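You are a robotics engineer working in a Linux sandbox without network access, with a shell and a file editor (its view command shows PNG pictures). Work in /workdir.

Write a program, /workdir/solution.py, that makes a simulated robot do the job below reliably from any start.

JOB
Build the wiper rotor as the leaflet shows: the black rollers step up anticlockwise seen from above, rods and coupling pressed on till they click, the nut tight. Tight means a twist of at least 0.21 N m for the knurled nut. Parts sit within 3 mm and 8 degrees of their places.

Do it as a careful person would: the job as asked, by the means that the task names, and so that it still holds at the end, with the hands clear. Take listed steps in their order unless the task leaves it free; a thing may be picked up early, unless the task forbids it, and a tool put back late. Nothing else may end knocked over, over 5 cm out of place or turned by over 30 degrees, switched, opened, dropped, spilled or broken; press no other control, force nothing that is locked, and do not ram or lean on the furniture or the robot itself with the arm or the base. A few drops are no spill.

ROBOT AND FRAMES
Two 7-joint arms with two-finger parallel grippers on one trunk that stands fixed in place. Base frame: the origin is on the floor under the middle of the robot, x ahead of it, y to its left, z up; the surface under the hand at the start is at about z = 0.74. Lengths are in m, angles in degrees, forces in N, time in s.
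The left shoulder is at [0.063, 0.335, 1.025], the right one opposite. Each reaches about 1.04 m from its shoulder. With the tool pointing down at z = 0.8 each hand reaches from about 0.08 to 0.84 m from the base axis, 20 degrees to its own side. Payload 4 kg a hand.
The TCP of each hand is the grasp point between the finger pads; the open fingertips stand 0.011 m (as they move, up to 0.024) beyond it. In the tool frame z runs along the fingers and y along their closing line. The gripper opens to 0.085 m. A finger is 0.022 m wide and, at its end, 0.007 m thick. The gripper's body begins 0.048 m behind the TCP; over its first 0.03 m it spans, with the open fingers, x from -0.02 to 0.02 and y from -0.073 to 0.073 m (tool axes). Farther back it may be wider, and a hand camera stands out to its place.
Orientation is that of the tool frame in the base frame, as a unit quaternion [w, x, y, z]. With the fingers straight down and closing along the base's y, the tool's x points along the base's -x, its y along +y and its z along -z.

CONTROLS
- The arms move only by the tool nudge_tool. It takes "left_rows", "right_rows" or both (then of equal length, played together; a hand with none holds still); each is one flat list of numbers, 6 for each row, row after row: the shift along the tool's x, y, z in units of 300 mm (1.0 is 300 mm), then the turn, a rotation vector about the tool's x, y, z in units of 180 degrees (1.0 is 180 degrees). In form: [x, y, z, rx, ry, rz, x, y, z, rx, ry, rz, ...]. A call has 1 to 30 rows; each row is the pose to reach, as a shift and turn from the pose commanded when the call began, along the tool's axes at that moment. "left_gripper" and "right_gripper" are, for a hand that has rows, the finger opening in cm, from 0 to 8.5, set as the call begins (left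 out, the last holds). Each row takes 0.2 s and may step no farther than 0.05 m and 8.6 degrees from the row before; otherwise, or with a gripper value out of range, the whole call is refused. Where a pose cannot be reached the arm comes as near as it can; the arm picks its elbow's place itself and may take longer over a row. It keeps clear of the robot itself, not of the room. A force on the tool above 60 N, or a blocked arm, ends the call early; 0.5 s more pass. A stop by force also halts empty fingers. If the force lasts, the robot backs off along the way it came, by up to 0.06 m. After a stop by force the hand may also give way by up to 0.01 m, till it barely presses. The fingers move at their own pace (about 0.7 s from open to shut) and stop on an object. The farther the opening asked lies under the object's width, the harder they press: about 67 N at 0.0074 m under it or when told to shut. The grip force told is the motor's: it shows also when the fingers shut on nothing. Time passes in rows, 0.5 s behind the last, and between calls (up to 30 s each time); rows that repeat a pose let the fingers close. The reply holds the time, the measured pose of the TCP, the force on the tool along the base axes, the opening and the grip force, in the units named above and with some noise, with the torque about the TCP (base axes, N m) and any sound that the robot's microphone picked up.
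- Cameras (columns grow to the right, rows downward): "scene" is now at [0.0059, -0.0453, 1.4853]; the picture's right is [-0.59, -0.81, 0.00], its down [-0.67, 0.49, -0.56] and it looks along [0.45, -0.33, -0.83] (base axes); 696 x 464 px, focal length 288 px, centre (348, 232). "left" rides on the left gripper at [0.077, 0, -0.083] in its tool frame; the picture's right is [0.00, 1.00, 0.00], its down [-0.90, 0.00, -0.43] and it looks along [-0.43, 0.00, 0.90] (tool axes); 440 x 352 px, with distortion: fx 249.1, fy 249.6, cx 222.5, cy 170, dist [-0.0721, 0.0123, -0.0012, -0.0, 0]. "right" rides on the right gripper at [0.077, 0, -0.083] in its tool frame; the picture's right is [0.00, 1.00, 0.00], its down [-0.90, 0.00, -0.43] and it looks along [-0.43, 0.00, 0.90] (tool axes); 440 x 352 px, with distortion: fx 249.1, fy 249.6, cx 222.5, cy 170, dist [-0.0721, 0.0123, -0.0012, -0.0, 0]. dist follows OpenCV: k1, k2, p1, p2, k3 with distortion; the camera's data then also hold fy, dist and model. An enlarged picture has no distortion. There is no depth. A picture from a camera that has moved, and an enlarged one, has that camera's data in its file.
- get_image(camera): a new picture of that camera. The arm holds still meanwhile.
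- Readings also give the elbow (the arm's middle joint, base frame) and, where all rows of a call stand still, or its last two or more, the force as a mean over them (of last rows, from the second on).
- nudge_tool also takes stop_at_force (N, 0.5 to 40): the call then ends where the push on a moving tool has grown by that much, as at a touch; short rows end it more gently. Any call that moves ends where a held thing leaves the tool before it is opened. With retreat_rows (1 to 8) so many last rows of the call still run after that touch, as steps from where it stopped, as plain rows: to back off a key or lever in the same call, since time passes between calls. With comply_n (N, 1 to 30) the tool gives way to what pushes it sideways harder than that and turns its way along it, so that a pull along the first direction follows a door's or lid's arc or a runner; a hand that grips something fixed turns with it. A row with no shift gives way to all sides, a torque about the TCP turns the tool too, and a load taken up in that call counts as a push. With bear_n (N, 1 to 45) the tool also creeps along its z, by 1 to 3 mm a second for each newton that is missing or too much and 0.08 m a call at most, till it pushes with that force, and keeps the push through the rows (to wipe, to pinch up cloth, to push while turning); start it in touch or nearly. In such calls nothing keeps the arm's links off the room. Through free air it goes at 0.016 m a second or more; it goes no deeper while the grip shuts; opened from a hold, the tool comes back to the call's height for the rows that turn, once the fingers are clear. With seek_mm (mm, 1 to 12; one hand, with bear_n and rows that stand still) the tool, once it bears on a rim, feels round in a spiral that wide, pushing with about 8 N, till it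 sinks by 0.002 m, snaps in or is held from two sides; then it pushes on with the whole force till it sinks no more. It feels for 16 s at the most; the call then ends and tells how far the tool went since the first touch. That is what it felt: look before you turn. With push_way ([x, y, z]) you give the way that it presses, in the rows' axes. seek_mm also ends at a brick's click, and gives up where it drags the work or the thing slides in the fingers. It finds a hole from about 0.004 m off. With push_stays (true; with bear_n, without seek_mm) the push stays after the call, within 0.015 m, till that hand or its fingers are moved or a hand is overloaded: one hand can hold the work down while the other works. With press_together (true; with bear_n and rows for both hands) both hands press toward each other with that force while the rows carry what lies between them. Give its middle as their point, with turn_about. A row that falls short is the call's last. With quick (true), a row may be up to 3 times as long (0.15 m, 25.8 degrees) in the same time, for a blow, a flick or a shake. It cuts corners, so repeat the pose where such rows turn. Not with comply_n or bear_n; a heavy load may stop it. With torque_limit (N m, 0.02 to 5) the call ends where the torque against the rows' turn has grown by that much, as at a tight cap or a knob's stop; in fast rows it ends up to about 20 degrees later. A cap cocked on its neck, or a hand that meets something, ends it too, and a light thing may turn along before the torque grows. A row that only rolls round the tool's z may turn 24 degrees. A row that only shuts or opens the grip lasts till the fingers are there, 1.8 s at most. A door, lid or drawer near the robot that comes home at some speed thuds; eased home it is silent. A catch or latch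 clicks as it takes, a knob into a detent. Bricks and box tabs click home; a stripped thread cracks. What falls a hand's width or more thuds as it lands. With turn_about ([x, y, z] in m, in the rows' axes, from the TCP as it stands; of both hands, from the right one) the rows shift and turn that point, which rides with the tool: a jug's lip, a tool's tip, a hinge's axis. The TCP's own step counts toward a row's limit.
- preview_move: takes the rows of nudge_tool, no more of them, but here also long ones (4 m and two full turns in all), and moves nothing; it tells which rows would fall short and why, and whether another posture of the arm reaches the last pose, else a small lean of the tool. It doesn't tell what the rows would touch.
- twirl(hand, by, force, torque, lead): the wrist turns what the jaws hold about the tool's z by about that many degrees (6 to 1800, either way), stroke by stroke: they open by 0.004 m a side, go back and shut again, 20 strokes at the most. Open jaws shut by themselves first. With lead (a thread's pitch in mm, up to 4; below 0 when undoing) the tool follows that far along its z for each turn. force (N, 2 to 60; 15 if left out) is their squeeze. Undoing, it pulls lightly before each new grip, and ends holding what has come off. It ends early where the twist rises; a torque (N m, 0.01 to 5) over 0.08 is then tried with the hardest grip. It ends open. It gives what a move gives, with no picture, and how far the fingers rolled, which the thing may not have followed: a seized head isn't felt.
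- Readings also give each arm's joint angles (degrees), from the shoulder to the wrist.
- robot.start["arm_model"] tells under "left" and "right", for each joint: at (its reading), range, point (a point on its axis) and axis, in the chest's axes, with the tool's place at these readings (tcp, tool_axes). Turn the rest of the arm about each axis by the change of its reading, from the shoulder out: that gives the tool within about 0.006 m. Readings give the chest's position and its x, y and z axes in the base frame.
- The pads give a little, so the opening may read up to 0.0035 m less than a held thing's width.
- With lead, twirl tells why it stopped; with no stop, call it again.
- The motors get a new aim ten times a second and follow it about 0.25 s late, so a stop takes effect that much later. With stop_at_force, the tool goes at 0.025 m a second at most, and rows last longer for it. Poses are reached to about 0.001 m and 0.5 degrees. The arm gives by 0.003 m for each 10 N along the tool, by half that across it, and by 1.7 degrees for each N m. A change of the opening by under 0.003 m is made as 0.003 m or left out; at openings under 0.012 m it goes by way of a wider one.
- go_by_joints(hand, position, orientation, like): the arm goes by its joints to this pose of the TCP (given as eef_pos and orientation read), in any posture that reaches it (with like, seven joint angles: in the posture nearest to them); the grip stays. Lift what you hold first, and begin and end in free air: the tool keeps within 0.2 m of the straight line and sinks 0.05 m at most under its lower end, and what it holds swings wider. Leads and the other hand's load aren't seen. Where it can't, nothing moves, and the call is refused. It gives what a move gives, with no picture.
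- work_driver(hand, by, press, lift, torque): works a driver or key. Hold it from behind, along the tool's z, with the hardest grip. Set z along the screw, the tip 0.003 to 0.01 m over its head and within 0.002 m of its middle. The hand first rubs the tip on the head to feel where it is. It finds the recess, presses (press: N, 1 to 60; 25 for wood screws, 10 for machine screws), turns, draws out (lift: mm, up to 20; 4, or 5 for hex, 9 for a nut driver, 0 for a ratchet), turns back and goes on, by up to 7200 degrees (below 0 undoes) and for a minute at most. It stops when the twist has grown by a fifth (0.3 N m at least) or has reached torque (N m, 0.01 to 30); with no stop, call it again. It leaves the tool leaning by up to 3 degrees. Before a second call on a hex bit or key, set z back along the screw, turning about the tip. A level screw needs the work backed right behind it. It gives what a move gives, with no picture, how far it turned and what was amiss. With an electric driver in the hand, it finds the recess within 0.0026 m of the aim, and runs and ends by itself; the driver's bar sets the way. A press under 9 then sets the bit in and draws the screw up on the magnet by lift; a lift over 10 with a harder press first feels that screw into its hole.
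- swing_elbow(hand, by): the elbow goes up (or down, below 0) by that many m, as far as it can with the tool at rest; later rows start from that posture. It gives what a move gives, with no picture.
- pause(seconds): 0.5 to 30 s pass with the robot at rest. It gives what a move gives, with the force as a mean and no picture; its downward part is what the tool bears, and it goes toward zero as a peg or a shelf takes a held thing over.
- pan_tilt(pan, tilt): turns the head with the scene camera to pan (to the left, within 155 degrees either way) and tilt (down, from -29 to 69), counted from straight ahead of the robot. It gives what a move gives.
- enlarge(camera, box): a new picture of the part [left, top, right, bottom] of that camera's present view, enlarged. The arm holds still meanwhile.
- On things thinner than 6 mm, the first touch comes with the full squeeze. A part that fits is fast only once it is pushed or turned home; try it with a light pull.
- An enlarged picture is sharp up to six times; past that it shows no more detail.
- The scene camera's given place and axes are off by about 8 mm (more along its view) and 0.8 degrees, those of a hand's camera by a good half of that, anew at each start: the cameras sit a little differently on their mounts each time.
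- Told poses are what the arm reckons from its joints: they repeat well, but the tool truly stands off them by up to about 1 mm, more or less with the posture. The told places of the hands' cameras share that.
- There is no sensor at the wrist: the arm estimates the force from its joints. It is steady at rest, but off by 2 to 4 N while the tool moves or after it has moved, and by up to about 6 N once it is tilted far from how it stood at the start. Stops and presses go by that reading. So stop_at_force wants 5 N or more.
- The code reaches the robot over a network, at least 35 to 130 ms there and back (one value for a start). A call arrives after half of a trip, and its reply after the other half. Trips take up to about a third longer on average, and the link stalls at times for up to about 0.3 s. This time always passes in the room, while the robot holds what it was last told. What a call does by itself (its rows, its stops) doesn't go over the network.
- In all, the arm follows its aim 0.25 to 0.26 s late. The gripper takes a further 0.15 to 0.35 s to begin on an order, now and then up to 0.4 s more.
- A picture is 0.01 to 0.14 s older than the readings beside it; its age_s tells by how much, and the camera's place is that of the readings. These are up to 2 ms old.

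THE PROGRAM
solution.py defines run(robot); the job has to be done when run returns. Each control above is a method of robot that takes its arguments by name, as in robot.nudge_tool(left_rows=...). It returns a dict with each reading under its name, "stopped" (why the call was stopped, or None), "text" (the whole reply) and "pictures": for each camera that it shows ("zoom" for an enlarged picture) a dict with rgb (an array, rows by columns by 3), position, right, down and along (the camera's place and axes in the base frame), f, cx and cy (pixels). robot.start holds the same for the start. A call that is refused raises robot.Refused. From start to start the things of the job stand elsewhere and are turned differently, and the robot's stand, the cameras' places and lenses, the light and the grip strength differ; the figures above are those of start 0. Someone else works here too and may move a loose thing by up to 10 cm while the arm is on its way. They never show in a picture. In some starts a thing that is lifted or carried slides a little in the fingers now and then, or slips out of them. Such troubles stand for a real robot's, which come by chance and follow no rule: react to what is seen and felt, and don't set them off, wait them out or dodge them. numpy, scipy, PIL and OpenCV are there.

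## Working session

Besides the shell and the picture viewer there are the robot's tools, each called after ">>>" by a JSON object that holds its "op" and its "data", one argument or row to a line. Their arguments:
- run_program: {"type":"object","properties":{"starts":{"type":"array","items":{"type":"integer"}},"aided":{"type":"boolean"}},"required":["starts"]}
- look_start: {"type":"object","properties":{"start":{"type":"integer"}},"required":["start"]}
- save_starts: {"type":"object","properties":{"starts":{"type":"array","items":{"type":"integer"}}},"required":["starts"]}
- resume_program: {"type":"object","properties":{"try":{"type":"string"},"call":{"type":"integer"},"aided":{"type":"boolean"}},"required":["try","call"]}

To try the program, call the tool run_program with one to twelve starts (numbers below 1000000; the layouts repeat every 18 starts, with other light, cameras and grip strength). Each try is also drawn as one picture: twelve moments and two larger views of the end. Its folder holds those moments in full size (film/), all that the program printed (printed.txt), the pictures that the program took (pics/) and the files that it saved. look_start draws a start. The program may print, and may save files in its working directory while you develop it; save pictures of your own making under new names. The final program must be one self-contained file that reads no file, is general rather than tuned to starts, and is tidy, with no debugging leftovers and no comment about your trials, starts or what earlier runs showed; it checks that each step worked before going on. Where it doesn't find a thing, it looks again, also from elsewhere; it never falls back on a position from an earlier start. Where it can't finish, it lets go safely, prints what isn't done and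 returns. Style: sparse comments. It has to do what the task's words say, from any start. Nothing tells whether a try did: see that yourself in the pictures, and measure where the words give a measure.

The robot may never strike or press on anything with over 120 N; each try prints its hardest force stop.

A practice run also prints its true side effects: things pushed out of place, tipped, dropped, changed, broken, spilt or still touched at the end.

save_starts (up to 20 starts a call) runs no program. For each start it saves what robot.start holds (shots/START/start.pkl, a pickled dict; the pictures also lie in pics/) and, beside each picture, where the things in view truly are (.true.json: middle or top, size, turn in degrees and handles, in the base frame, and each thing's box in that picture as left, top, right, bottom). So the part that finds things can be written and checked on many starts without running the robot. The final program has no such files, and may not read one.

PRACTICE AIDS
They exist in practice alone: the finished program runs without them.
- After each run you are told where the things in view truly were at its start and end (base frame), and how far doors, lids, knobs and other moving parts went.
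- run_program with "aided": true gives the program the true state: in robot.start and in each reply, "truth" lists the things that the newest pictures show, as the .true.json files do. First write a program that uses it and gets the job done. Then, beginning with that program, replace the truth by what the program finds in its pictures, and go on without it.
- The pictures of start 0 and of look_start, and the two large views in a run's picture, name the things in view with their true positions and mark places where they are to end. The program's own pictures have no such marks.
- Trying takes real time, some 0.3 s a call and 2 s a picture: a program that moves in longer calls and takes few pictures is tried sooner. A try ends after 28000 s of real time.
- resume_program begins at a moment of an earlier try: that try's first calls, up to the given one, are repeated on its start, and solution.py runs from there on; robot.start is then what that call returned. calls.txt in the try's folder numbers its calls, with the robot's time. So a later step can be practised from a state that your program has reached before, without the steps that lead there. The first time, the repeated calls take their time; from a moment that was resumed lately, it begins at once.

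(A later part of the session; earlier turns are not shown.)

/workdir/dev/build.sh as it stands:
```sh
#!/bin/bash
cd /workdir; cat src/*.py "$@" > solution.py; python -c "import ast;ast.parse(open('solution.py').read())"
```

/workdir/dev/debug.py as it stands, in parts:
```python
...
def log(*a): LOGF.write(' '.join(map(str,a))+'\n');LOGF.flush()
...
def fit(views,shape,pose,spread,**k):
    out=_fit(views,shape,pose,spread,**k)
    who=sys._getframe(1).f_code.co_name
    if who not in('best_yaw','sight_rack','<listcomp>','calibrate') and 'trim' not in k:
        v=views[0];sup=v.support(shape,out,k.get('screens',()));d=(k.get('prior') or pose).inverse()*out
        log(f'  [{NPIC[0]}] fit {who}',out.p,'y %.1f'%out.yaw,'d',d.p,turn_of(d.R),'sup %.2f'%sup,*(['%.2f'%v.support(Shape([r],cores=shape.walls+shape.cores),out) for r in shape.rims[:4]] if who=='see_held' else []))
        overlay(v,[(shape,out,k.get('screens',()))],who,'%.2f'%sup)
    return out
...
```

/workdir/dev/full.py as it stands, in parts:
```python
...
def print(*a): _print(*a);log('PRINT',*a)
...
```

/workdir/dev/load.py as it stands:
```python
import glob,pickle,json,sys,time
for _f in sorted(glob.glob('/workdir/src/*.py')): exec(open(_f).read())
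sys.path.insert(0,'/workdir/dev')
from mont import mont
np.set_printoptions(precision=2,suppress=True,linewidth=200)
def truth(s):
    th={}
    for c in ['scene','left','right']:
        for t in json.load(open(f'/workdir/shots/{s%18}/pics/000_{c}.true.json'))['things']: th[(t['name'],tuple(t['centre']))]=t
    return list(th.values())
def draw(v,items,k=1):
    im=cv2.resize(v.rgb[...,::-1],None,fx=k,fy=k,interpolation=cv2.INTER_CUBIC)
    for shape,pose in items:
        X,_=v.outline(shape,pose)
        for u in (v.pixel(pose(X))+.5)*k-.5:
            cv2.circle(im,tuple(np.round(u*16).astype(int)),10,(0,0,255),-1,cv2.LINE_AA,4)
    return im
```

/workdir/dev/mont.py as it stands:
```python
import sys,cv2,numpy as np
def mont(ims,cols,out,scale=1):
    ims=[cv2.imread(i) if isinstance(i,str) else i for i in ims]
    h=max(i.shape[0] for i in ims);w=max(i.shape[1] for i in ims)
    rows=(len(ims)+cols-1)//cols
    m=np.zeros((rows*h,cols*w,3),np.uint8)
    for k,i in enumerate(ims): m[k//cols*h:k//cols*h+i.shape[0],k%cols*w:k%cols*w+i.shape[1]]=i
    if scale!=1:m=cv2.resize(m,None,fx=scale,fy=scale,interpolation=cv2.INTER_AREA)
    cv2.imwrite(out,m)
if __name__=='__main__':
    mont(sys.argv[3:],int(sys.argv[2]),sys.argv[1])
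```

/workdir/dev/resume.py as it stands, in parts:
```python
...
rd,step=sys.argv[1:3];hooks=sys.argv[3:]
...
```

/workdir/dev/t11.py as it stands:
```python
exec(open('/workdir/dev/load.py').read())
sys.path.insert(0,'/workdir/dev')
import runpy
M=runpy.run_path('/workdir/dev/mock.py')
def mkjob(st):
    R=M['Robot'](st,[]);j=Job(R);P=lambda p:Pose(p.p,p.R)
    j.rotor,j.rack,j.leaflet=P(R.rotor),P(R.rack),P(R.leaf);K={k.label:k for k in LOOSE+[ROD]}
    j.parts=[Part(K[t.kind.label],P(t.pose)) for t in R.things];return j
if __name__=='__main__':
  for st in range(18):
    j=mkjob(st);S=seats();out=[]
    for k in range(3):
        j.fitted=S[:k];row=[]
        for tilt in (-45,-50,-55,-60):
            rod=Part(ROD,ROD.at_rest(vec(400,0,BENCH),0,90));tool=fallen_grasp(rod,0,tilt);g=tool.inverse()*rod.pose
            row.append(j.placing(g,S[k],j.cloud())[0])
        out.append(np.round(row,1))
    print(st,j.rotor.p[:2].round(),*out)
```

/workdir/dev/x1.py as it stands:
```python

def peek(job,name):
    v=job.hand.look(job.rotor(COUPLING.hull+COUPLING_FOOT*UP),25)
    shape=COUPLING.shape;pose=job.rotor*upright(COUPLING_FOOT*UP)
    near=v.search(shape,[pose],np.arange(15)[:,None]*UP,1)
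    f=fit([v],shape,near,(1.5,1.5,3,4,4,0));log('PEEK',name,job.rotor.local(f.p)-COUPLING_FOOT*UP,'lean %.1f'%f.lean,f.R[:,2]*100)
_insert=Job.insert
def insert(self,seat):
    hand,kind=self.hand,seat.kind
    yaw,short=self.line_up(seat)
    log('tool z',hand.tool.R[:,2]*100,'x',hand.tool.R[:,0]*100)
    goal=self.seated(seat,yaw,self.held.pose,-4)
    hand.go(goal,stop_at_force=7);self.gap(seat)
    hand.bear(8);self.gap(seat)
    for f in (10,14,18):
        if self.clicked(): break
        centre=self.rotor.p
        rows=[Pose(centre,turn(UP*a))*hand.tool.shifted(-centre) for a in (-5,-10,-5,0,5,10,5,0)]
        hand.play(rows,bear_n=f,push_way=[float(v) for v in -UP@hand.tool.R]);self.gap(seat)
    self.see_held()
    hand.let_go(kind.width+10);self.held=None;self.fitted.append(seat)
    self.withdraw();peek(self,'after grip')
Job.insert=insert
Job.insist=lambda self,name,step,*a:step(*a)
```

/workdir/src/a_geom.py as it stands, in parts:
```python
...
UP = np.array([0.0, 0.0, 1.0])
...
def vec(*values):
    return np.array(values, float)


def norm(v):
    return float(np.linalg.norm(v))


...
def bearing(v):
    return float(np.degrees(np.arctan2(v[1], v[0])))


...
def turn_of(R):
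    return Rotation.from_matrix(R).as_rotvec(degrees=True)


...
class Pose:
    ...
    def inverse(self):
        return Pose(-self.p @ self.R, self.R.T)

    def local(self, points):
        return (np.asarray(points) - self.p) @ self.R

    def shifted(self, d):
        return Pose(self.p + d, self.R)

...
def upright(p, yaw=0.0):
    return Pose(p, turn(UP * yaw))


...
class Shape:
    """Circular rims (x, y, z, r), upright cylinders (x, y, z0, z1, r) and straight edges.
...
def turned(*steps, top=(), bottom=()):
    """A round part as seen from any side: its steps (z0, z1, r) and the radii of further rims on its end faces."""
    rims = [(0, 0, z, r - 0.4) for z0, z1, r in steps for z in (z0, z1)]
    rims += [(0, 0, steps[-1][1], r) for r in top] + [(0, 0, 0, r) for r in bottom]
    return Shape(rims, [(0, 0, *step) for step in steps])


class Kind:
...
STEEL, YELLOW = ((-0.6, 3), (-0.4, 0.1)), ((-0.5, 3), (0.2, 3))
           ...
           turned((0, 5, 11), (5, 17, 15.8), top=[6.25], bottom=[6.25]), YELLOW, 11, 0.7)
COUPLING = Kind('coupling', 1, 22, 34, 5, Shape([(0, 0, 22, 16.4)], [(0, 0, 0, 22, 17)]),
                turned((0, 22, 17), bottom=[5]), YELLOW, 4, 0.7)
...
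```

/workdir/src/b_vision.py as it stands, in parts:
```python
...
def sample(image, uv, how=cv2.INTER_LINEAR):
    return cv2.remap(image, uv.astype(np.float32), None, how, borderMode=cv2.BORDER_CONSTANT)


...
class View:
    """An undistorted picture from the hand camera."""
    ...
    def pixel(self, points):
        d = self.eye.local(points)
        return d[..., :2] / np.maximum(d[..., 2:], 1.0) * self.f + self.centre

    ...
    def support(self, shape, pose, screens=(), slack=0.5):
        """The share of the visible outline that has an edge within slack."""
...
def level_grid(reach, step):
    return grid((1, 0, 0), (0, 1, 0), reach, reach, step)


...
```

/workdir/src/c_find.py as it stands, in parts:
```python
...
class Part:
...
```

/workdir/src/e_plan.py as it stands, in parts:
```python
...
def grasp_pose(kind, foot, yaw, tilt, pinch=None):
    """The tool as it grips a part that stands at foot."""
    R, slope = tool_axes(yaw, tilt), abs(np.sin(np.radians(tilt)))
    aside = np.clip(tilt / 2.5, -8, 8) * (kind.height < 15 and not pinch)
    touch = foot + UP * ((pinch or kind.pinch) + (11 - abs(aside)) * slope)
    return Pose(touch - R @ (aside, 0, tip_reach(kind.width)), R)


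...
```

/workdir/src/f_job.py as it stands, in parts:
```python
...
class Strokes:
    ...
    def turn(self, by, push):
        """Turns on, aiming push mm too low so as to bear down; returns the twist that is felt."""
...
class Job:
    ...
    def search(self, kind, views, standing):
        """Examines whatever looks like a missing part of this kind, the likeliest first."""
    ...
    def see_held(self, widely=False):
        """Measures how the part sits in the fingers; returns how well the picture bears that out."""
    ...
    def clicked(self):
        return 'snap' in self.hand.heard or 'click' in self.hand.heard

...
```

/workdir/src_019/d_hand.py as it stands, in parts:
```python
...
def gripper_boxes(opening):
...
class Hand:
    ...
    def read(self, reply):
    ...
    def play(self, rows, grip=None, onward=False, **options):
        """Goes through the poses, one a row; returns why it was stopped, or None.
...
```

```bash
cd /workdir; cut -c1-200 runs/022_start19/log.txt | grep -v '^jump' | tail -42; python dev/mont.py /tmp/m.png 3 runs/022_start19/o00[2-7].jpg
```

```text
play<grip<take t=941.4 [ 388.8 -220.3  769.9] F [ 1.2 -0.5  0.6] w 33.7 g 64 
play<go<lift t=942.5 [ 388.4 -220.3  795.4] F [ 1.   0.  -1.7] w 33.7 g 65 
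play<go<travel t=943.8 [ 388.8 -220.1  825.7] F [-0.1  1.1 -1.9] w 33.7 g 65 
play<go<travel t=952.3 [ 527.4 -185.3  985.4] F [-0.4  0.1 -1.5] w 33.7 g 64 
  [1] fit measure_rotor [ 735.1 -133.2  741. ] y 89.5 d [-0.2  0.2 -0.8] [0.  0.  1.7] sup 0.70
  [2] fit see_held [ 735.2 -132.3  954.4] y -162.3 d [ 0.4 -0.7 -1.5] [ 0.3  0.2 -0. ] sup 0.99 0.98
play<line_up<_l t=957.0 [ 730.9 -135.2  967.4] F [ 0.7  0.5 -0.5] w 33.7 g 64 
  lined [110.   0.] foot [ 0.2  0.4 17.4] grip [-2.3 -0.7 31.2]
tool z [ 19.7   7.2 -97.8] x [92.1 32.7 21. ]
play<go<insert t=958.4 [ 730.  -136.1  957.3] F [ 0.5 -0.5 -0.4] w 33.7 g 65 3 (right hand): the force on the tool changed by as much as 
  gap 7.2
play<bear<insert t=959.8 [ 730.2 -136.1  957.2] F [-4.1 -2.5  7.5] w 33.7 g 65 
  gap 7.2
play<insert<fit_part t=961.9 [ 730.1 -136.5  953.5] F [-3.6 -1.8  8.5] w 33.7 g 64 
  gap 3.5
play<insert<fit_part t=964.0 [ 730.  -136.3  951.9] F [-5.4 -3.6 12.3] w 33.7 g 64 
  gap 1.9
play<insert<fit_part t=966.2 [ 730.1 -136.2  949.6] F [-6.3 -2.5 14.7] w 33.7 g 65 
  gap -0.4
  [3] fit see_held [ 734.5 -133.7  919.2] y -160.4 d [ 0.2 -0.   0. ] [-0.  -0.6 -0. ] sup 0.99 0.98
play<bear<let_go t=968.0 [ 731.1 -135.9  950.2] F [-3.4 -0.8  2.3] w 33.7 g 65 
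play<grip<let_go t=969.8 [ 731.  -135.9  950.2] F [ 0.3  0.5 -0.2] w 44.4 g 0 
play<go<lift t=970.9 [ 731.8 -135.2  974.2] F [ 0.9 -0.7 -1.8] w 44.4 g 0 
  [4] fit peek [ 735.5 -133.2  921.4] y 89.5 d [-0.  -0.4  0.4] [-0.6 -0.9 -0. ] sup 0.98
PEEK after grip [-0.  -0.4  2.4] lean 1.1 [ -1.   -1.5 100. ]
play<go<lift t=972.1 [ 731.8 -135.7  998. ] F [ 1.2 -0.4 -0.8] w 44.4 g 0 
play<grip<press_top t=973.9 [ 731.8 -135.6  997.9] F [ 1.2 -0.2 -0.3] w 0.0 g 51 
play<go<press_top t=975.0 [ 740.8 -131.5  987.2] F [ 0.9  0.1 -0.2] w 0.0 g 52 
play<go<press_top t=976.3 [ 740.6 -131.2  968.3] F [1.  0.6 2.7] w 0.0 g 55 
play<bear<press_home t=977.7 [ 740.5 -131.2  968.2] F [-1.7 -0.5 12.3] w 0.0 g 55 
play<bear<press_home t=979.0 [ 740.9 -130.9  968. ] F [-2.6 -0.2 20.3] w 0.0 g 55 
play<bear<press_home t=980.4 [ 740.8 -130.9  967.9] F [-3.7 -1.1 27.4] w 0.0 g 54 
play<bear<press_home t=981.7 [ 740.9 -130.9  967.8] F [-5.9 -2.  34.8] w 0.0 g 55 
play<bear<press_home t=983.0 [ 741.  -131.   966.4] F [-11.6  -2.3  44.3] w 0.0 g 55  heard: snap
play<bear<press_top t=984.8 [ 741.4 -130.8  966.6] F [0.  1.6 3.8] w 0.0 g 51 
play<go<lift t=985.9 [ 741.1 -131.3  994.2] F [ 0.6 -0.4 -1.6] w 0.0 g 51 
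play<grip<press_top t=987.5 [ 741.3 -130.8  993.2] F [ 1.  -0.4 -1.2] w 54.1 g 0 
play<go<lift t=988.6 [ 741.  -131.3 1018.2] F [ 0.7 -0.2 -1.5] w 54.1 g 0 
  [5] fit sighted [ 736.  -133.1  919.7] y 89.5 d [ 0.1 -0.9  0.7] [ 0.  0. -0.] sup 0.98
PRINT The rotor is built.
play<go<lift t=989.9 [ 740.4 -131.1 1042.4] F [-0.3  0.4 -0.8] w 54.1 g 0 
play<go<travel t=991.1 [ 740.4 -131.1 1042.7] F [-0.2  0.4 -0.4] w 84.8 g 0 
```

View /tmp/m.png

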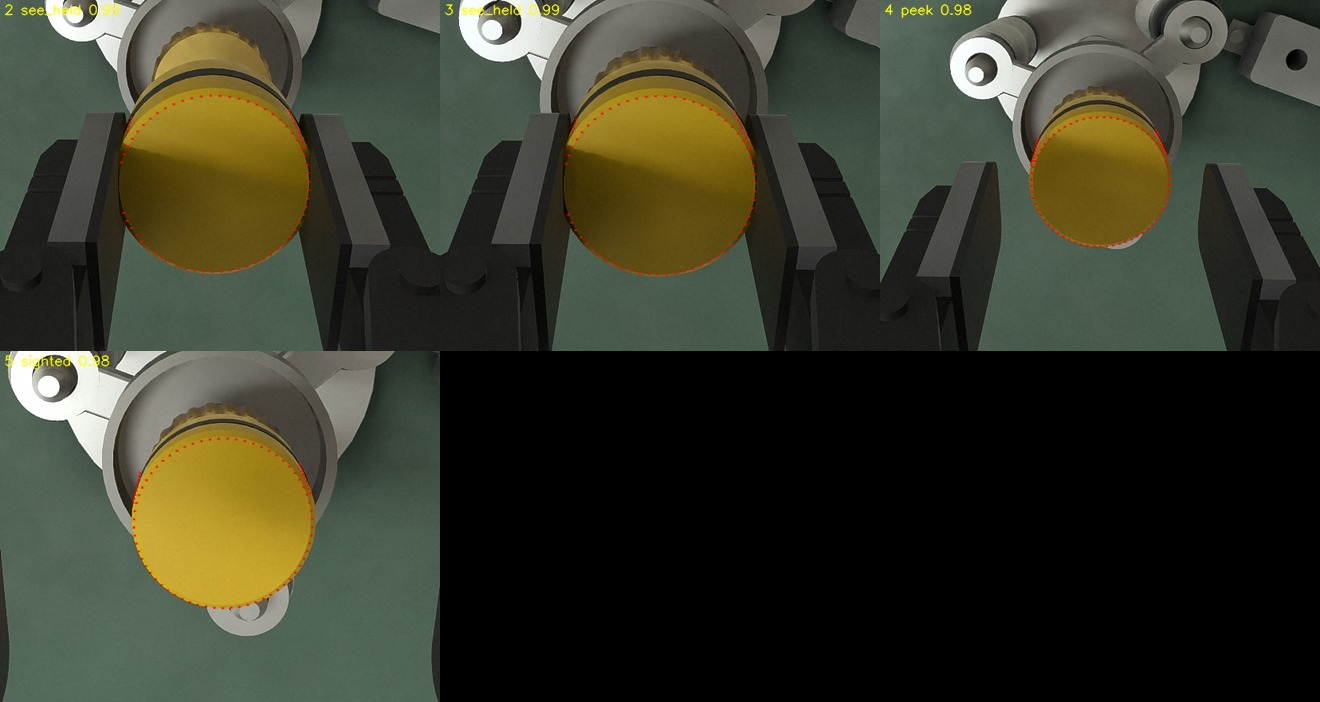

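```bash
cd /workdir && sed -i 's/for f in (10,14,18):/for f in (10,14,18,23,28,34):/; s/    hand.bear(8);self.gap(seat)//' dev/x1.py && python dev/resume.py runs/021_start19 coupling dev/x1.py
```

```text
call 561 clock 929.7 [('coupling', [389, -224, 740])]
```

>>> {"op": "resume_program", "data": {
  "try": "021_start19",
  "call": 561
}}

```text
start 19: the program ran to its end; ended at 977 s after 30 calls; force stops 0; side effects: none; picture: runs/023_start19/film.png
truly, at the start (base frame, m): rotor shaft middle [0.733, -0.137, 0.836], turned -170.0 degrees; thrust ring middle [0.374, 0.112, 0.744], turned 93.0 degrees; short roller middle [0.473, -0.126, 0.75], turned -119.0 degrees; long roller middle [0.523, -0.034, 0.758], turned 122.0 degrees; long roller middle [0.524, 0.023, 0.758], turned 89.0 degrees; thrust ring middle [0.555, -0.175, 0.744], turned 100.0 degrees; long roller middle [0.613, -0.064, 0.758], turned 15.0 degrees; short roller middle [0.613, -0.148, 0.75], turned 84.0 degrees; long roller middle [0.465, -0.075, 0.758], turned 61.0 degrees; thrust ring middle [0.355, -0.019, 0.744], turned 115.0 degrees; long roller middle [0.406, -0.13, 0.758], turned -52.0 degrees; long roller middle [0.524, -0.112, 0.758], turned -5.0 degrees; short roller middle [0.655, 0.073, 0.75], turned 24.0 degrees; top spider middle [0.48, -0.328, 0.75], turned -98.0 degrees; distributor dish middle [0.43, -0.475, 0.747], turned 82.0 degrees; guide rod middle [0.775, -0.235, 0.807], turned -90.0 degrees
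truly, at the end (base frame, m): rotor shaft middle [0.736, -0.135, 0.836], turned -179.0 degrees; short roller middle [0.775, -0.158, 0.851], turned 170.0 degrees; long roller middle [0.775, -0.156, 0.823], turned 15.0 degrees; long roller middle [0.736, -0.09, 0.843], turned 29.0 degrees; long roller middle [0.698, -0.159, 0.787], turned 36.0 degrees; short roller middle [0.734, -0.091, 0.779], turned 130.0 degrees; long roller middle [0.699, -0.158, 0.843], turned 43.0 degrees; long roller middle [0.735, -0.09, 0.807], turned 92.0 degrees; short roller middle [0.699, -0.157, 0.815], turned 30.0 degrees; top spider middle [0.736, -0.124, 0.873], turned -180.0 degrees; distributor dish middle [0.736, -0.135, 0.89], turned -83.0 degrees; guide rod middle [0.735, -0.091, 0.812], turned -139.0 degrees; guide rod middle [0.698, -0.158, 0.812], turned -109.0 degrees; guide rod middle [0.774, -0.157, 0.812], turned 1.0 degrees; knurled nut middle [0.736, -0.135, 0.905], turned 92.0 degrees; drive coupling middle [0.736, -0.135, 0.929], turned -121.0 degrees
The rotor is built.
```

```bash
cd /workdir; cut -c1-200 runs/023_start19/log.txt | grep -v '^jump' | sed -n '/lined/,$p'
cat > dev/x2.py <<'EOF'

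def press_home(self):
    hand=self.hand
    for f in (10,14,18,23,28,34,40,45):
        if self.clicked(): break
        centre=self.rotor.p
        rows=[Pose(centre,turn(UP*a))*hand.tool.shifted(-centre) for a in (-6,-12,-6,0,6,12,6,0)]
        hand.play(rows,bear_n=f,push_way=[float(v) for v in -UP@hand.tool.R])
    return self.clicked()
Job.press_home=press_home
Job.insist=lambda self,name,step,*a:step(*a)
EOF
python dev/resume.py runs/021_start19 coupling dev/x2.py
```

```text
  lined [110.   0.] foot [-0.7  0.  18.2] grip [-1.7 -0.7 31.1]
tool z [ 19.5   7.2 -97.8] x [92.2 32.7 20.8]
play<go<insert t=958.5 [ 730.2 -136.1  957.8] F [ 0.3 -0.2 -1.1] w 33.7 g 64 3 (right hand): the force on the tool changed by as much as 
  gap 7.7
play<insert<fit_part t=960.6 [ 730.  -136.2  953.7] F [-2.9 -2.1  8.1] w 33.7 g 65 
  gap 3.7
play<insert<fit_part t=962.8 [ 729.9 -136.2  952.1] F [-4.9 -2.9 10.6] w 33.7 g 64 
  gap 2.1
play<insert<fit_part t=964.9 [ 730.  -136.   949.8] F [-6.9 -3.5 16.4] w 33.7 g 64 
  gap -0.2
play<insert<fit_part t=967.1 [ 731.  -136.4  947.7] F [-7.1 -4.  21.9] w 33.7 g 64  heard: snap
  gap -2.3
  [3] fit see_held [ 735.4 -134.2  917.2] y -160.2 d [ 0.3 -0.   0. ] [-0.  -0.9 -0. ] sup 0.99 0.98
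play<bear<let_go t=969.0 [ 731.4 -136.4  948.1] F [-1.  -1.9  2. ] w 33.7 g 65 
play<grip<let_go t=970.3 [ 731.5 -135.6  945.9] F [ 1.3 -0.7  0.7] w 44.4 g 0 
play<go<lift t=971.6 [ 731.1 -135.2  973.3] F [0.2 0.  0.4] w 44.4 g 0 
  [4] fit peek [ 736.3 -133.3  919.4] y 89.5 d [-0.3 -1.1  0.2] [-0.3 -0.7 -0. ] sup 1.00
PEEK after grip [-0.3 -1.1  0.2] lean 0.8 [ -0.5  -1.2 100. ]
play<go<lift t=972.8 [ 731.3 -135.2  998.8] F [-0.3 -0.7 -0.4] w 44.4 g 0 
  [5] fit sighted [ 736.  -133.6  919.5] y 89.5 d [-0.6 -0.8  0.3] [ 0. -0. -0.] sup 0.93
PRINT The rotor is built.
play<go<lift t=974.1 [ 731.9 -135.4 1022.7] F [ 0.1  1.1 -1.3] w 44.4 g 0 
play<go<travel t=976.0 [ 731.9 -135.1 1023.1] F [ 0.   0.4 -1.3] w 85.2 g 0 
call 561 clock 929.7 [('coupling', [389, -224, 740])]
```

>>> {"op": "resume_program", "data": {
  "try": "021_start19",
  "call": 561
}}

```text
start 19: the program ran to its end; ended at 984 s after 33 calls; force stops 0; side effects: none; picture: runs/024_start19/film.png
truly, at the start (base frame, m): rotor shaft middle [0.733, -0.137, 0.836], turned -170.0 degrees; thrust ring middle [0.374, 0.112, 0.744], turned 93.0 degrees; short roller middle [0.473, -0.126, 0.75], turned -119.0 degrees; long roller middle [0.523, -0.034, 0.758], turned 122.0 degrees; long roller middle [0.524, 0.023, 0.758], turned 89.0 degrees; thrust ring middle [0.555, -0.175, 0.744], turned 100.0 degrees; long roller middle [0.613, -0.064, 0.758], turned 15.0 degrees; short roller middle [0.613, -0.148, 0.75], turned 84.0 degrees; long roller middle [0.465, -0.075, 0.758], turned 61.0 degrees; thrust ring middle [0.355, -0.019, 0.744], turned 115.0 degrees; long roller middle [0.406, -0.13, 0.758], turned -52.0 degrees; long roller middle [0.524, -0.112, 0.758],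 turned -5.0 degrees; short roller middle [0.655, 0.073, 0.75], turned 24.0 degrees; top spider middle [0.48, -0.328, 0.75], turned -98.0 degrees; distributor dish middle [0.43, -0.475, 0.747], turned 82.0 degrees; guide rod middle [0.775, -0.235, 0.807], turned -90.0 degrees
truly, at the end (base frame, m): rotor shaft middle [0.735, -0.135, 0.836], turned -180.0 degrees; short roller middle [0.773, -0.158, 0.851], turned 169.0 degrees; long roller middle [0.773, -0.156, 0.823], turned 14.0 degrees; long roller middle [0.735, -0.09, 0.843], turned 28.0 degrees; long roller middle [0.696, -0.158, 0.787], turned 35.0 degrees; short roller middle [0.734, -0.09, 0.779], turned 129.0 degrees; long roller middle [0.697, -0.157, 0.843], turned 42.0 degrees; long roller middle [0.735, -0.09, 0.807], turned 91.0 degrees; short roller middle [0.698, -0.157, 0.815], turned 29.0 degrees; top spider middle [0.735, -0.124, 0.873], turned 179.0 degrees; distributor dish middle [0.735, -0.135, 0.89], turned -83.0 degrees; guide rod middle [0.735, -0.091, 0.812], turned -140.0 degrees; guide rod middle [0.697, -0.157, 0.812], turned -110.0 degrees; guide rod middle [0.773, -0.157, 0.812], turned 0.0 degrees; knurled nut middle [0.735, -0.135, 0.905], turned 91.0 degrees; drive coupling middle [0.735, -0.135, 0.93], turned -98.0 degrees
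The rotor is built.
```

```bash
cd /workdir; cut -c1-200 runs/024_start19/log.txt | grep -v '^jump' | sed -n '/lined/,$p'
```

```text
  lined [110.   0.] foot [-0.5 -0.2 17.8] grip [-2.3 -0.7 30.5]
  gap 17.8
play<go<insert t=959.1 [ 730.7 -135.8  957. ] F [-0.4 -0.8 -1.6] w 33.7 g 63 3 (right hand): the force on the tool changed by as much as 
  gap 7.7
  gap 7.7
  gap 7.7
play<grip<let_go t=960.5 [ 732.2 -135.1  957.9] F [ 1.  -1.1 -1. ] w 44.4 g 0 
play<go<lift t=961.6 [ 731.8 -135.5  983. ] F [ 0.3 -0.9 -0.5] w 44.4 g 0 
play<grip<press_top t=963.1 [ 731.8 -135.6  982.7] F [ 0.6 -0.8 -0.7] w 0.0 g 52 
play<go<press_top t=964.1 [ 740.5 -130.7  986.5] F [ 0.1 -0.9 -0.1] w 0.0 g 52 
play<go<press_top t=965.7 [ 741.6 -130.9  975.8] F [ 0.7 -0.3  0.4] w 0.0 g 52 3 (right hand): the force on the tool changed by as much as 
play<press_home<press_top t=967.8 [ 742.  -130.6  972.1] F [ 1.  -0.5  8.7] w 0.0 g 55 
play<press_home<press_top t=970.0 [ 742.6 -130.3  970.8] F [ 0.2  0.3 13.9] w 0.0 g 55 
play<press_home<press_top t=972.1 [ 743.  -129.9  970.3] F [ 0.6  0.2 17.2] w 0.0 g 55 
play<press_home<press_top t=974.5 [ 742.5 -129.9  966.9] F [-0.5 -0.5 21. ] w 0.0 g 55  heard: snap
play<bear<press_top t=976.2 [ 742.2 -130.2  967. ] F [3.4 0.9 3.1] w 0.0 g 52 
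play<go<lift t=977.4 [ 741.2 -131.   994.3] F [-0.6 -0.4 -1.2] w 0.0 g 52 
play<grip<press_top t=978.9 [ 741.3 -131.1  993.9] F [-0.8  0.  -0.6] w 54.4 g 0 
play<go<lift t=980.0 [ 741.3 -130.8 1019.4] F [-0.7 -0.4 -1. ] w 54.4 g 0 
  [3] fit sighted [ 735.9 -133.3  920.6] y 89.6 d [-0.2 -0.6  1.7] [ 0.  0. -0.] sup 0.98
PRINT The rotor is built.
play<go<lift t=981.5 [ 741.6 -131.2 1043.8] F [ 0.4  0.2 -0.4] w 54.4 g 0 
play<go<travel t=982.8 [ 741.6 -131.1 1044. ] F [ 0.5  0.1 -0.5] w 85.2 g 0 
```

```bash
cd /workdir; awk '/== coupling/{f=1} f' runs/021_start20/log.txt | grep -E 'fit|lined|gap|PRINT|insert' | cut -c1-150 | head -48;  awk '/== coupling/{f=1} f' runs/021_start1/log.txt | grep -E 'fit|lined|gap|PRINT|insert|press_home' | cut -c1-150 | head -16
```

```text
  [210] fit pick [ 472.6 -391.8  739.6] y 170.0 d [ 0.3  0.2 -0.4] [-0.  0.  0.] sup 0.99
  [211] fit measure_rotor [572.3 -93.8 740.6] y 30.5 d [ 0.1 -0.4 -0.5] [-0.  -0.   0.3] sup 0.79
  [212] fit see_held [571.4 -93.6 956.2] y -154.9 d [ 0.8 -0.2  1.3] [ 0.1  0.4 -0. ] sup 0.58 0.51
  [213] fit see_held [ 622.6 -201.7  955.2] y -154.9 d [ 1.  -0.3  0.8] [ 0.1  0.5 -0. ] sup 0.50 0.43
  [214] fit see_held [ 617.5 -203.9  958.5] y -154.9 d [-0.1 -0.  -0.1] [-0.  -0.2 -0. ] sup 0.75 0.76
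  [215] fit see_held [ 620.3 -202.2  956.2] y -154.9 d [-1.5  0.1  0.9] [-0.1  1.5  0. ] sup 0.87 0.87
  [216] fit see_held [ 623.6 -201.   961.6] y -154.9 d [-0.4 -0.1  0.3] [-0.1  0.5  0. ] sup 0.96 0.98
  [217] fit measure_rotor [572.  -93.9 739.9] y 30.3 d [-0.3  0.  -0.7] [-0.   0.  -0.2] sup 0.82
  lined [180.   0.] foot [ 0.2  0.1 17.5] grip [ 0.6 -0.6 21.1]
  gap 17.5
play<go<insert t=1051.6 [566.  -97.8 949.3] F [-1.9 -3.3  2.5] w 33.7 g 57 3 (right hand): the force on the tool changed by as much as 
  gap 11.1
play<go<insert t=1052.7 [565.9 -97.8 949.3] F [-1.7 -3.2  4.9] w 33.7 g 56 2 (right hand): the force on the tool changed by as much as 
  gap 11.1
play<bear<insert t=1069.8 [563.7 -98.3 949.1] F [9.6 3.2 7.1] w 33.7 g 57 
  gap 11.2
play<bear<insert t=1071.6 [561.8 -98.8 949.8] F [8.6 4.1 2.2] w 33.7 g 57 
  gap 11.8
PRINT coupling: the coupling did not go home
  [218] fit measure_rotor [571.2 -94.2 740.1] y 30.2 d [-0.1 -0.3  0.2] [-0.  -0.  -0.1] sup 0.79
  [219] fit see_held [ 633.5 -196.9  956.1] y -149.6 d [-0.3  0.1  0.2] [-0.1  0.5  0. ] sup 0.94 0.94
  [220] fit see_held [ 633.5 -196.9  956.1] y -149.6 d [-0.3  0.1  0.2] [-0.1  0.5  0. ] sup 0.94 0.94
  [221] fit see_held [ 628.7 -199.6  951.1] y -149.7 d [-0.1 -0.  -0.8] [-0.   0.6  0. ] sup 0.71 0.73
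  [222] fit see_held [ 637.5 -195.1  961. ] y -149.6 d [ 0.4  0.  -0.2] [ 0.1 -1.2  0. ] sup 0.83 0.85
  [223] fit measure_rotor [571.1 -94.1 740.2] y 30.1 d [-0.   0.1  0.1] [-0.   0.  -0.1] sup 0.79
  lined [180.   0.] foot [-0.1 -0.4 17.9] grip [ 0.9 -0.5 20.9]
  gap 17.9
play<go<insert t=1081.0 [565.1 -98.1 949.3] F [ 1.3 -0.9 -0.5] w 33.7 g 57 3 (right hand): the force on the tool changed by as much as 
  gap 11.1
play<go<insert t=1082.0 [565.2 -98.1 949.3] F [-1.4 -1.   0.7] w 33.7 g 56 2 (right hand): the force on the tool changed by as much as 
  gap 11.0
play<bear<insert t=1099.1 [567.7 -95.  949.7] F [-6.4 -9.5 10.6] w 33.7 g 57 
  gap 11.4
play<bear<insert t=1100.9 [566.6 -95.7 949.5] F [-3.4 -8.2  2. ] w 33.7 g 56 
  gap 11.2
PRINT coupling: the coupling did not go home
  [224] fit measure_rotor [571.8 -94.  740.1] y 29.8 d [-0.1  0.2 -0.1] [-0.   0.  -0.3] sup 0.80
  [225] fit see_held [ 632.8 -198.1  956.3] y -149.8 d [-0.2  0.   0.3] [-0.1  0.2 -0. ] sup 0.92 0.94
  [226] fit see_held [ 632.8 -198.1  956.3] y -149.8 d [-0.2  0.   0.3] [-0.1  0.2 -0. ] sup 0.92 0.94
  [227] fit see_held [ 628.5 -200.3  952. ] y -149.8 d [-0.6 -0.2 -0.1] [ 0.   1.7 -0. ] sup 0.80 0.80
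  [228] fit see_held [ 636.5 -196.4  961. ] y -149.7 d [ 0.5 -0.1 -0.5] [ 0.1 -0.4  0. ] sup 0.83 0.86
  [229] fit measure_rotor [572.1 -93.8 740.1] y 29.8 d [ 0.4 -0.1  0. ] [-0.   0.   0.1] sup 0.78
  lined [180.   0.] foot [ 0.  -0.6 17.3] grip [ 1.2 -0.5 20.7]
  gap 17.3
play<go<insert t=1110.2 [565.9 -97.6 949.5] F [ 1.9 -0.3  0.6] w 33.7 g 57 2 (right hand): the force on the tool changed by as much as 
  gap 11.6
play<go<insert t=1111.2 [566.1 -97.6 949. ] F [ 2.3  0.1 -0.2] w 33.7 g 56 2 (right hand): the force on the tool changed by as much as 
  gap 11.1
  [241] fit pick [ 390.5 -225.2  739.9] y 110.0 d [-0.2  0.1 -0.1] [-0.  0.  0.] sup 1.00
PRINT coupling: the move was cut short
  [242] fit settle [393.4 175.8 757.1] y -1.1 d [-0.1 -1.2  1.3] [-3.7  0.1 -0. ] sup 0.54
  [243] fit settle [ 461.4 -212.9  757. ] y -87.1 d [-0.  -1.2 -0.1] [0.3 0.  0. ] sup 0.40
  [244] fit settle [363.5  79.6 757. ] y 92.4 d [ 0.  -1.3 -0.5] [ 1.1 -0.  -0. ] sup 0.12
  [245] fit settle [ 460.1 -206.   762.1] y -180.0 d [-0.4 -0.3 -0.1] [ 0. -0. -0.] sup 0.76
  [246] fit settle [ 460.1 -206.   762.1] y -180.0 d [-0.4 -0.3 -0.1] [ 0. -0. -0.] sup 0.76
  [247] fit settle [ 461. -213.  757.] y -89.8 d [-0.  -1.7 -0.3] [-0.4  0.  -0. ] sup 0.32
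  [248] fit settle [ 460.5 -206.7  762.3] y -180.0 d [ 0.1  0.2 -0.3] [ 0. -0. -0.] sup 0.75
  [249] fit settle [ 460.3 -206.6  762.3] y -180.0 d [ 0.3 -0.7 -0.3] [ 0. -0. -0.] sup 0.77
  [250] fit settle [379.2 175.1 756.9] y 20.3 d [ 0.1 -0.1 -1. ] [-4.6 -0.   0. ] sup 0.32
  [251] fit settle [ 460.1 -212.6  757. ] y -90.8 d [-0.   0.6 -1.5] [1.6 0.  0. ] sup 0.32
  [252] fit settle [ 460.1 -212.6  757. ] y -90.8 d [-0.   0.6 -1.5] [1.6 0.  0. ] sup 0.32
  [253] fit settle [ 460.7 -206.3  762.1] y -180.0 d [ 0.  -0.4 -0.1] [ 0.  0. -0.] sup 0.68
  [254] fit settle [386.1 183.5 762. ] y 180.0 d [ 0.7  0.3 -0. ] [0. 0. 0.] sup 0.26
  [255] fit settle [ 461.5 -212.6  757. ] y -72.0 d [ 0.  -0.8 -0.1] [-0.1  0.   0. ] sup 0.29
```

```bash
cd /workdir && python dev/mont.py /tmp/m.png 3 runs/021_start20/o21[0269].jpg runs/021_start20/o222.jpg runs/021_start20/o225.jpg
```

```text
(no output)
```

View /tmp/m.png

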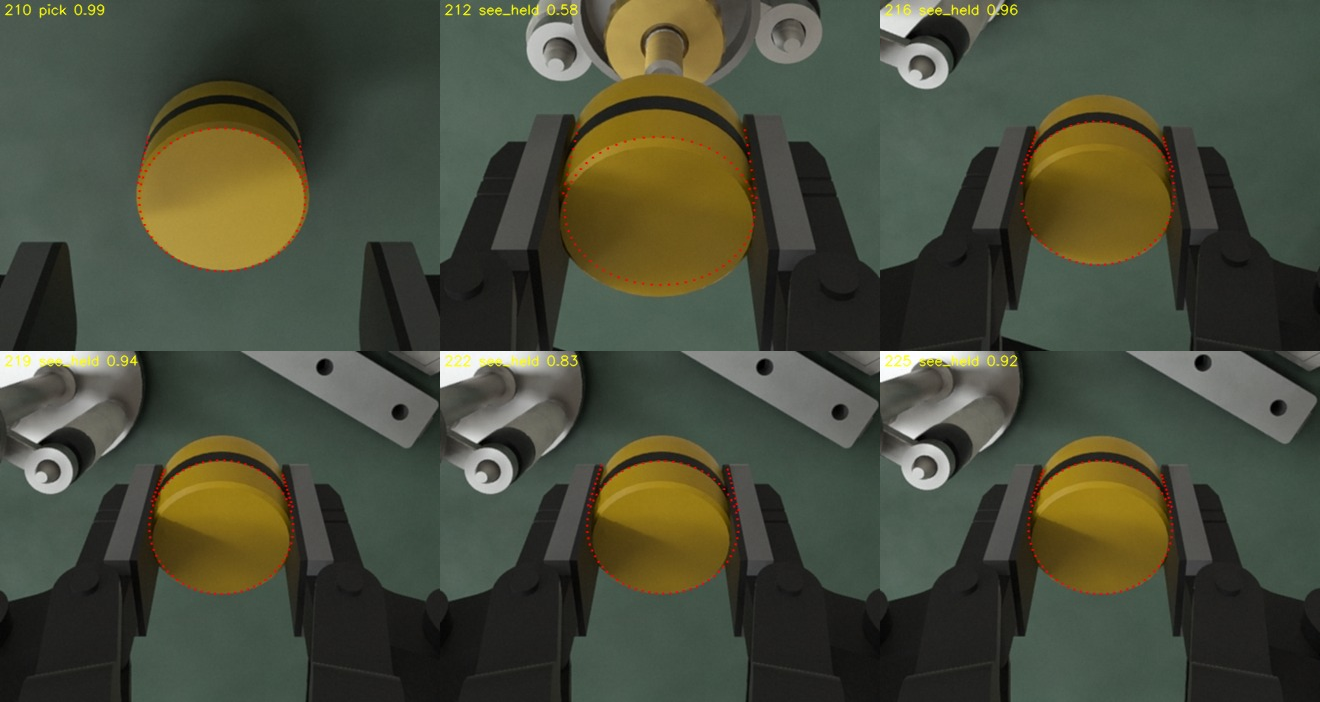

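```bash
cd /workdir && cat > dev/t13.py <<'EOF'
exec(open('/workdir/dev/load.py').read())
import re
def getview(run,n):
    V=pickle.load(open(run+'/views.pkl','rb'));x=[v for v in V if v[0]<=n][-1];v=View(x[1],x[2]);v.boxes=np.delete(gripper_boxes(x[3]),range(1,7),0);return v
def picks(name):
    for run in sorted(glob.glob('/workdir/runs/02[01]*')):
        L=open(run+'/log.txt').read().split('\n');k=[i for i,l in enumerate(L) if l.startswith('== '+name)]
        if not k: continue
        m=[x for x in (re.search(r'\[(\d+)\] fit pick \[(.*?)\] y (\S+)',l) for l in L[k[0]:]) if x]
        if m: yield run,getview(run,int(m[0].group(1))),upright(vec(*m[0].group(2).split()),float(m[0].group(3)))
if __name__=='__main__':
  for name,R,H in (('coupling',17,22),('knurled',16,17)):
    ims=[]
    for run,v,pose in picks(name):
        pose=upright((*pose.p[:2],pose.p[2]),bearing(v.eye.p-pose.p))
        z=np.arange(-4,H+4,0.1);a=np.radians(np.arange(-25,26,1.))
        P=np.stack([R*np.cos(a)[None]+0*z[:,None],R*np.sin(a)[None]+0*z[:,None],z[:,None]+0*a],-1)
        im=sample(v.rgb,v.pixel(pose(P)),cv2.INTER_CUBIC);ims.append(im[::-1,:,::-1])
        g=np.log(im.astype(float)+20).mean(1);d=np.linalg.norm(g[4:]-g[:-4],axis=1);pk=[i for i in range(1,len(d)-1) if d[i]>0.025 and d[i]==d[max(0,i-6):i+7].max()]
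        e=pose.local(v.eye.p);print(run[-7:],'z %.1f'%pose.p[2],'slope %.2f'%((e[0]-R)/e[2]),z[np.array(pk)+2])
    mont(ims,len(ims),f'/tmp/{name}.png')
  mont(['/tmp/coupling.png','/tmp/knurled.png'],1,'/tmp/m.png')
EOF
python dev/t13.py
```

```text
_start4 z 739.7 slope 0.39 [-0.4  4.   7.2 11.6 19.9 23.3]
_start7 z 739.4 slope 0.50 [-0.3  7.7 11.9 20.2 23.1]
_start9 z 739.6 slope 0.39 [-2.6 -0.5  3.9  7.1 11.6 19.9 23.3]
_start1 z 739.9 slope 0.20 [-1.5  3.9  5.9 10.6 12.6 17.6 19.  20.6 23.4 24.7]
start11 z 739.6 slope 0.41 [-0.2  7.4 11.8 20.1 23.3]
start12 z 739.7 slope 0.60 [-0.5  1.9  5.4  7.6 11.9 18.2 20.2 22.8]
start16 z 740.3 slope 0.37 [-0.3  1.   8.8 12.5 20.9 24.4]
start17 z 739.7 slope 0.43 [-0.2  2.3  3.2  7.5 11.9 20.2 23.4]
start19 z 740.3 slope 0.18 [-3.1 -1.3  0.5  3.7  5.6  7.2  9.1 10.5 12.3 17.3 18.8 20.2 23.5 24.8]
start20 z 739.6 slope 0.41 [-0.5  7.4 11.6 19.9 23.2]
start23 z 740.2 slope 0.57 [ 2.9  5.6  7.6  8.8 11.1 14.7 18.4 21.6 22.9 25.6]
start31 z 739.6 slope 0.42 [-0.2  7.8 11.8 20.2 23.6]
_start5 z 739.8 slope 0.54 [ 0.   8.2 12.2 16.1 20.6 23.2]
_start4 z 740.7 slope 0.40 [-3.5 -1.6  0.3  1.5  3.6  5.9 14.1 15.8 18.6]
_start7 z 739.8 slope 0.43 [-2.2 -1.1  1.5  2.7  6.2 14.6 15.8 18.5]
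_start9 z 740.0 slope 0.24 [ 4.2  5.6  7.5  8.9 15.7 19.7]
_start1 z 740.1 slope 0.21 [ 5.6  7.7 15.3 19.6]
start11 z 740.0 slope 0.41 [-3.1  0.9  1.8  3.6  6.3 14.3 15.7 18.4]
start12 z 741.0 slope 0.44 [-2.7 -1.4 -0.3  0.9  2.7  6.1 14.2 15.7 18.3]
start16 z 740.2 slope 0.50 [ 1.4  2.6  4.2  6.1 15.9 18.2]
start17 z 740.3 slope 0.35 [-0.4  1.5  3.3  6.5 14.1 15.7 18.8]
start19 z 740.7 slope 0.20 [ 4.2  5.7  8.2 15.5 20. ]
start20 z 740.0 slope 0.42 [ 0.5  2.2  3.6  6.  14.4 15.9 18.5]
start23 z 740.4 slope 0.88 [-2.9 -0.5  0.6  1.8  2.8  3.7  5.6 10.5 11.2 12.7 13.5 14.8 15.8 17.6]
start31 z 740.4 slope 0.45 [-3.2 -0.2  1.3  3.6  5.9 14.  15.7 18.2]
_start5 z 740.7 slope 0.83 [-3.  -2.1  0.1  1.2  3.1  5.6 11.3 13.2 14.7 15.8 17.6]
```

```bash
cd /workdir && python - <<'EOF'
p='src/a_geom.py';s=open(p).read()
old=s[s.index("COUPLING = Kind("):s.index("LOOSE = ")]
new='''BAND = Shape([(0, 0, 8, 17), (0, 0, 12, 17)])
COUPLING = Kind('coupling', 1, 22, 34, 5, Shape([(0, 0, 22, 16.4), (0, 0, 0.1, 17)], [(0, 0, 0, 21.5, 17)]) + BAND,
                turned((0, 22, 17), bottom=[5]) + BAND, YELLOW, 4, 0.7)
'''
s=s.replace(old,new);open(p,'w').write(s)
EOF
cat > dev/t14.py <<'EOF'
exec(open('/workdir/dev/t13.py').read().split("if __name__")[0])
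exec(open('/workdir/dev/t11.py').read().split("if __name__")[0].split('\n',1)[1])
j=mkjob(0);ims=[]
for run,v,pose in picks('coupling'):
    f=fit([v],COUPLING.shape,v.search(COUPLING.shape,[pose.shifted((3,-2,0))],level_grid(10,.7),.7),(2,2,.7,0,0,4))
    L=open(run+'/log.txt').read().split('\n');k=[i for i,l in enumerate(L) if l.startswith('== coupling')][0]
    out=[run[-7:],f.p-pose.p,'%.2f'%v.support(COUPLING.shape,f)]
    tilt=float([x for x in (re.search(r'grasp \[.*\] \[(.*?)\]',l) for l in L[k:]) if x][0].group(1).split()[2])
    ns=[int(x.group(1)) for x in (re.search(r'\[(\d+)\] fit see_held',l) for l in L[k:]) if x]
    for n,wide in [(ns[0],False)]+([(ns[2],True)] if len(ns)>2 else []):
        w=getview(run,n);j.hand.look=lambda *a:w;j.hand.tool=w.tool
        g0=grasp_pose(COUPLING,vec(0,0,0),0,tilt).inverse()*upright((0,0,0));j.held=Part(COUPLING,g0)
        s=j.see_held(wide);d=g0.inverse()*j.held.pose;out+=['| %.2f'%s,d.p,turn_of(d.R)]
        if wide: ims.append(draw(w,[(COUPLING.shape,w.tool*j.held.pose)]))
    print(*out)
mont(ims,3,'/tmp/m.png')
EOF
python dev/t14.py
```

```text
_start4 [0.39 0.01 0.4 ] 0.99 | 0.94 [-0.45  0.13  0.71] [ 0.01  0.81 -0.  ]
_start7 [ 0.13 -0.21 -0.01] 1.00 | 0.98 [ 0.26 -1.14 -0.61] [ 0.41  0.77 -0.  ]
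_start9 [0.35 0.07 0.33] 0.99 | 0.96 [-0.37 -0.07 -1.35] [ 0.23  0.84 -0.  ]
_start1 [ 0.27 -0.36  0.81] 0.99 | 0.98 [-0.12 -0.2  -0.54] [ 0.18  1.32 -0.  ]
start11 [ 0.11 -0.16  0.17] 0.99 | 0.99 [ 1.49 -0.53 -0.66] [ 0.08  0.62 -0.  ]
start12 [0.18 0.52 0.46] 0.98 | 0.98 [-1.12  0.52  1.02] [ 0.01  0.2  -0.  ]
start16 [-0.22 -0.16 -0.01] 0.96 | 0.94 [ 1.86  0.32 -2.06] [ 0.04  1.01 -0.  ]
start17 [ 0.28 -0.04  0.33] 0.96 | 0.96 [ 0.31 -0.09 -0.47] [ 0.06  0.76 -0.  ]
start19 [ 0.22 -0.32  0.76] 0.99 | 0.99 [-0.63 -0.75 -0.95] [ 0.25  1.31 -0.  ]
start20 [ 0.34 -0.21  0.32] 0.99 | 0.99 [ 0.13 -0.63  3.18] [ 0.14  0.48 -0.  ] | 0.95 [-0.06 -0.59  3.4 ] [ 0.17  0.6  -0.  ]
start23 [-1.71 -0.52 -0.07] 0.97 | 0.94 [ 2.68 -0.51 -0.46] [ 0.   0.9 -0. ]
start31 [ 0.28 -0.08  0.29] 0.98 | 0.52 [0. 0. 0.] [0. 0. 0.] | 0.95 [ 2.76 -1.09 -8.09] [-0.15  0.32  0.  ]
_start5 [ 0.19 -0.04  0.31] 0.99 | 0.98 [ 0.86 -0.08  0.25] [-0.02  0.05  0.  ]
```

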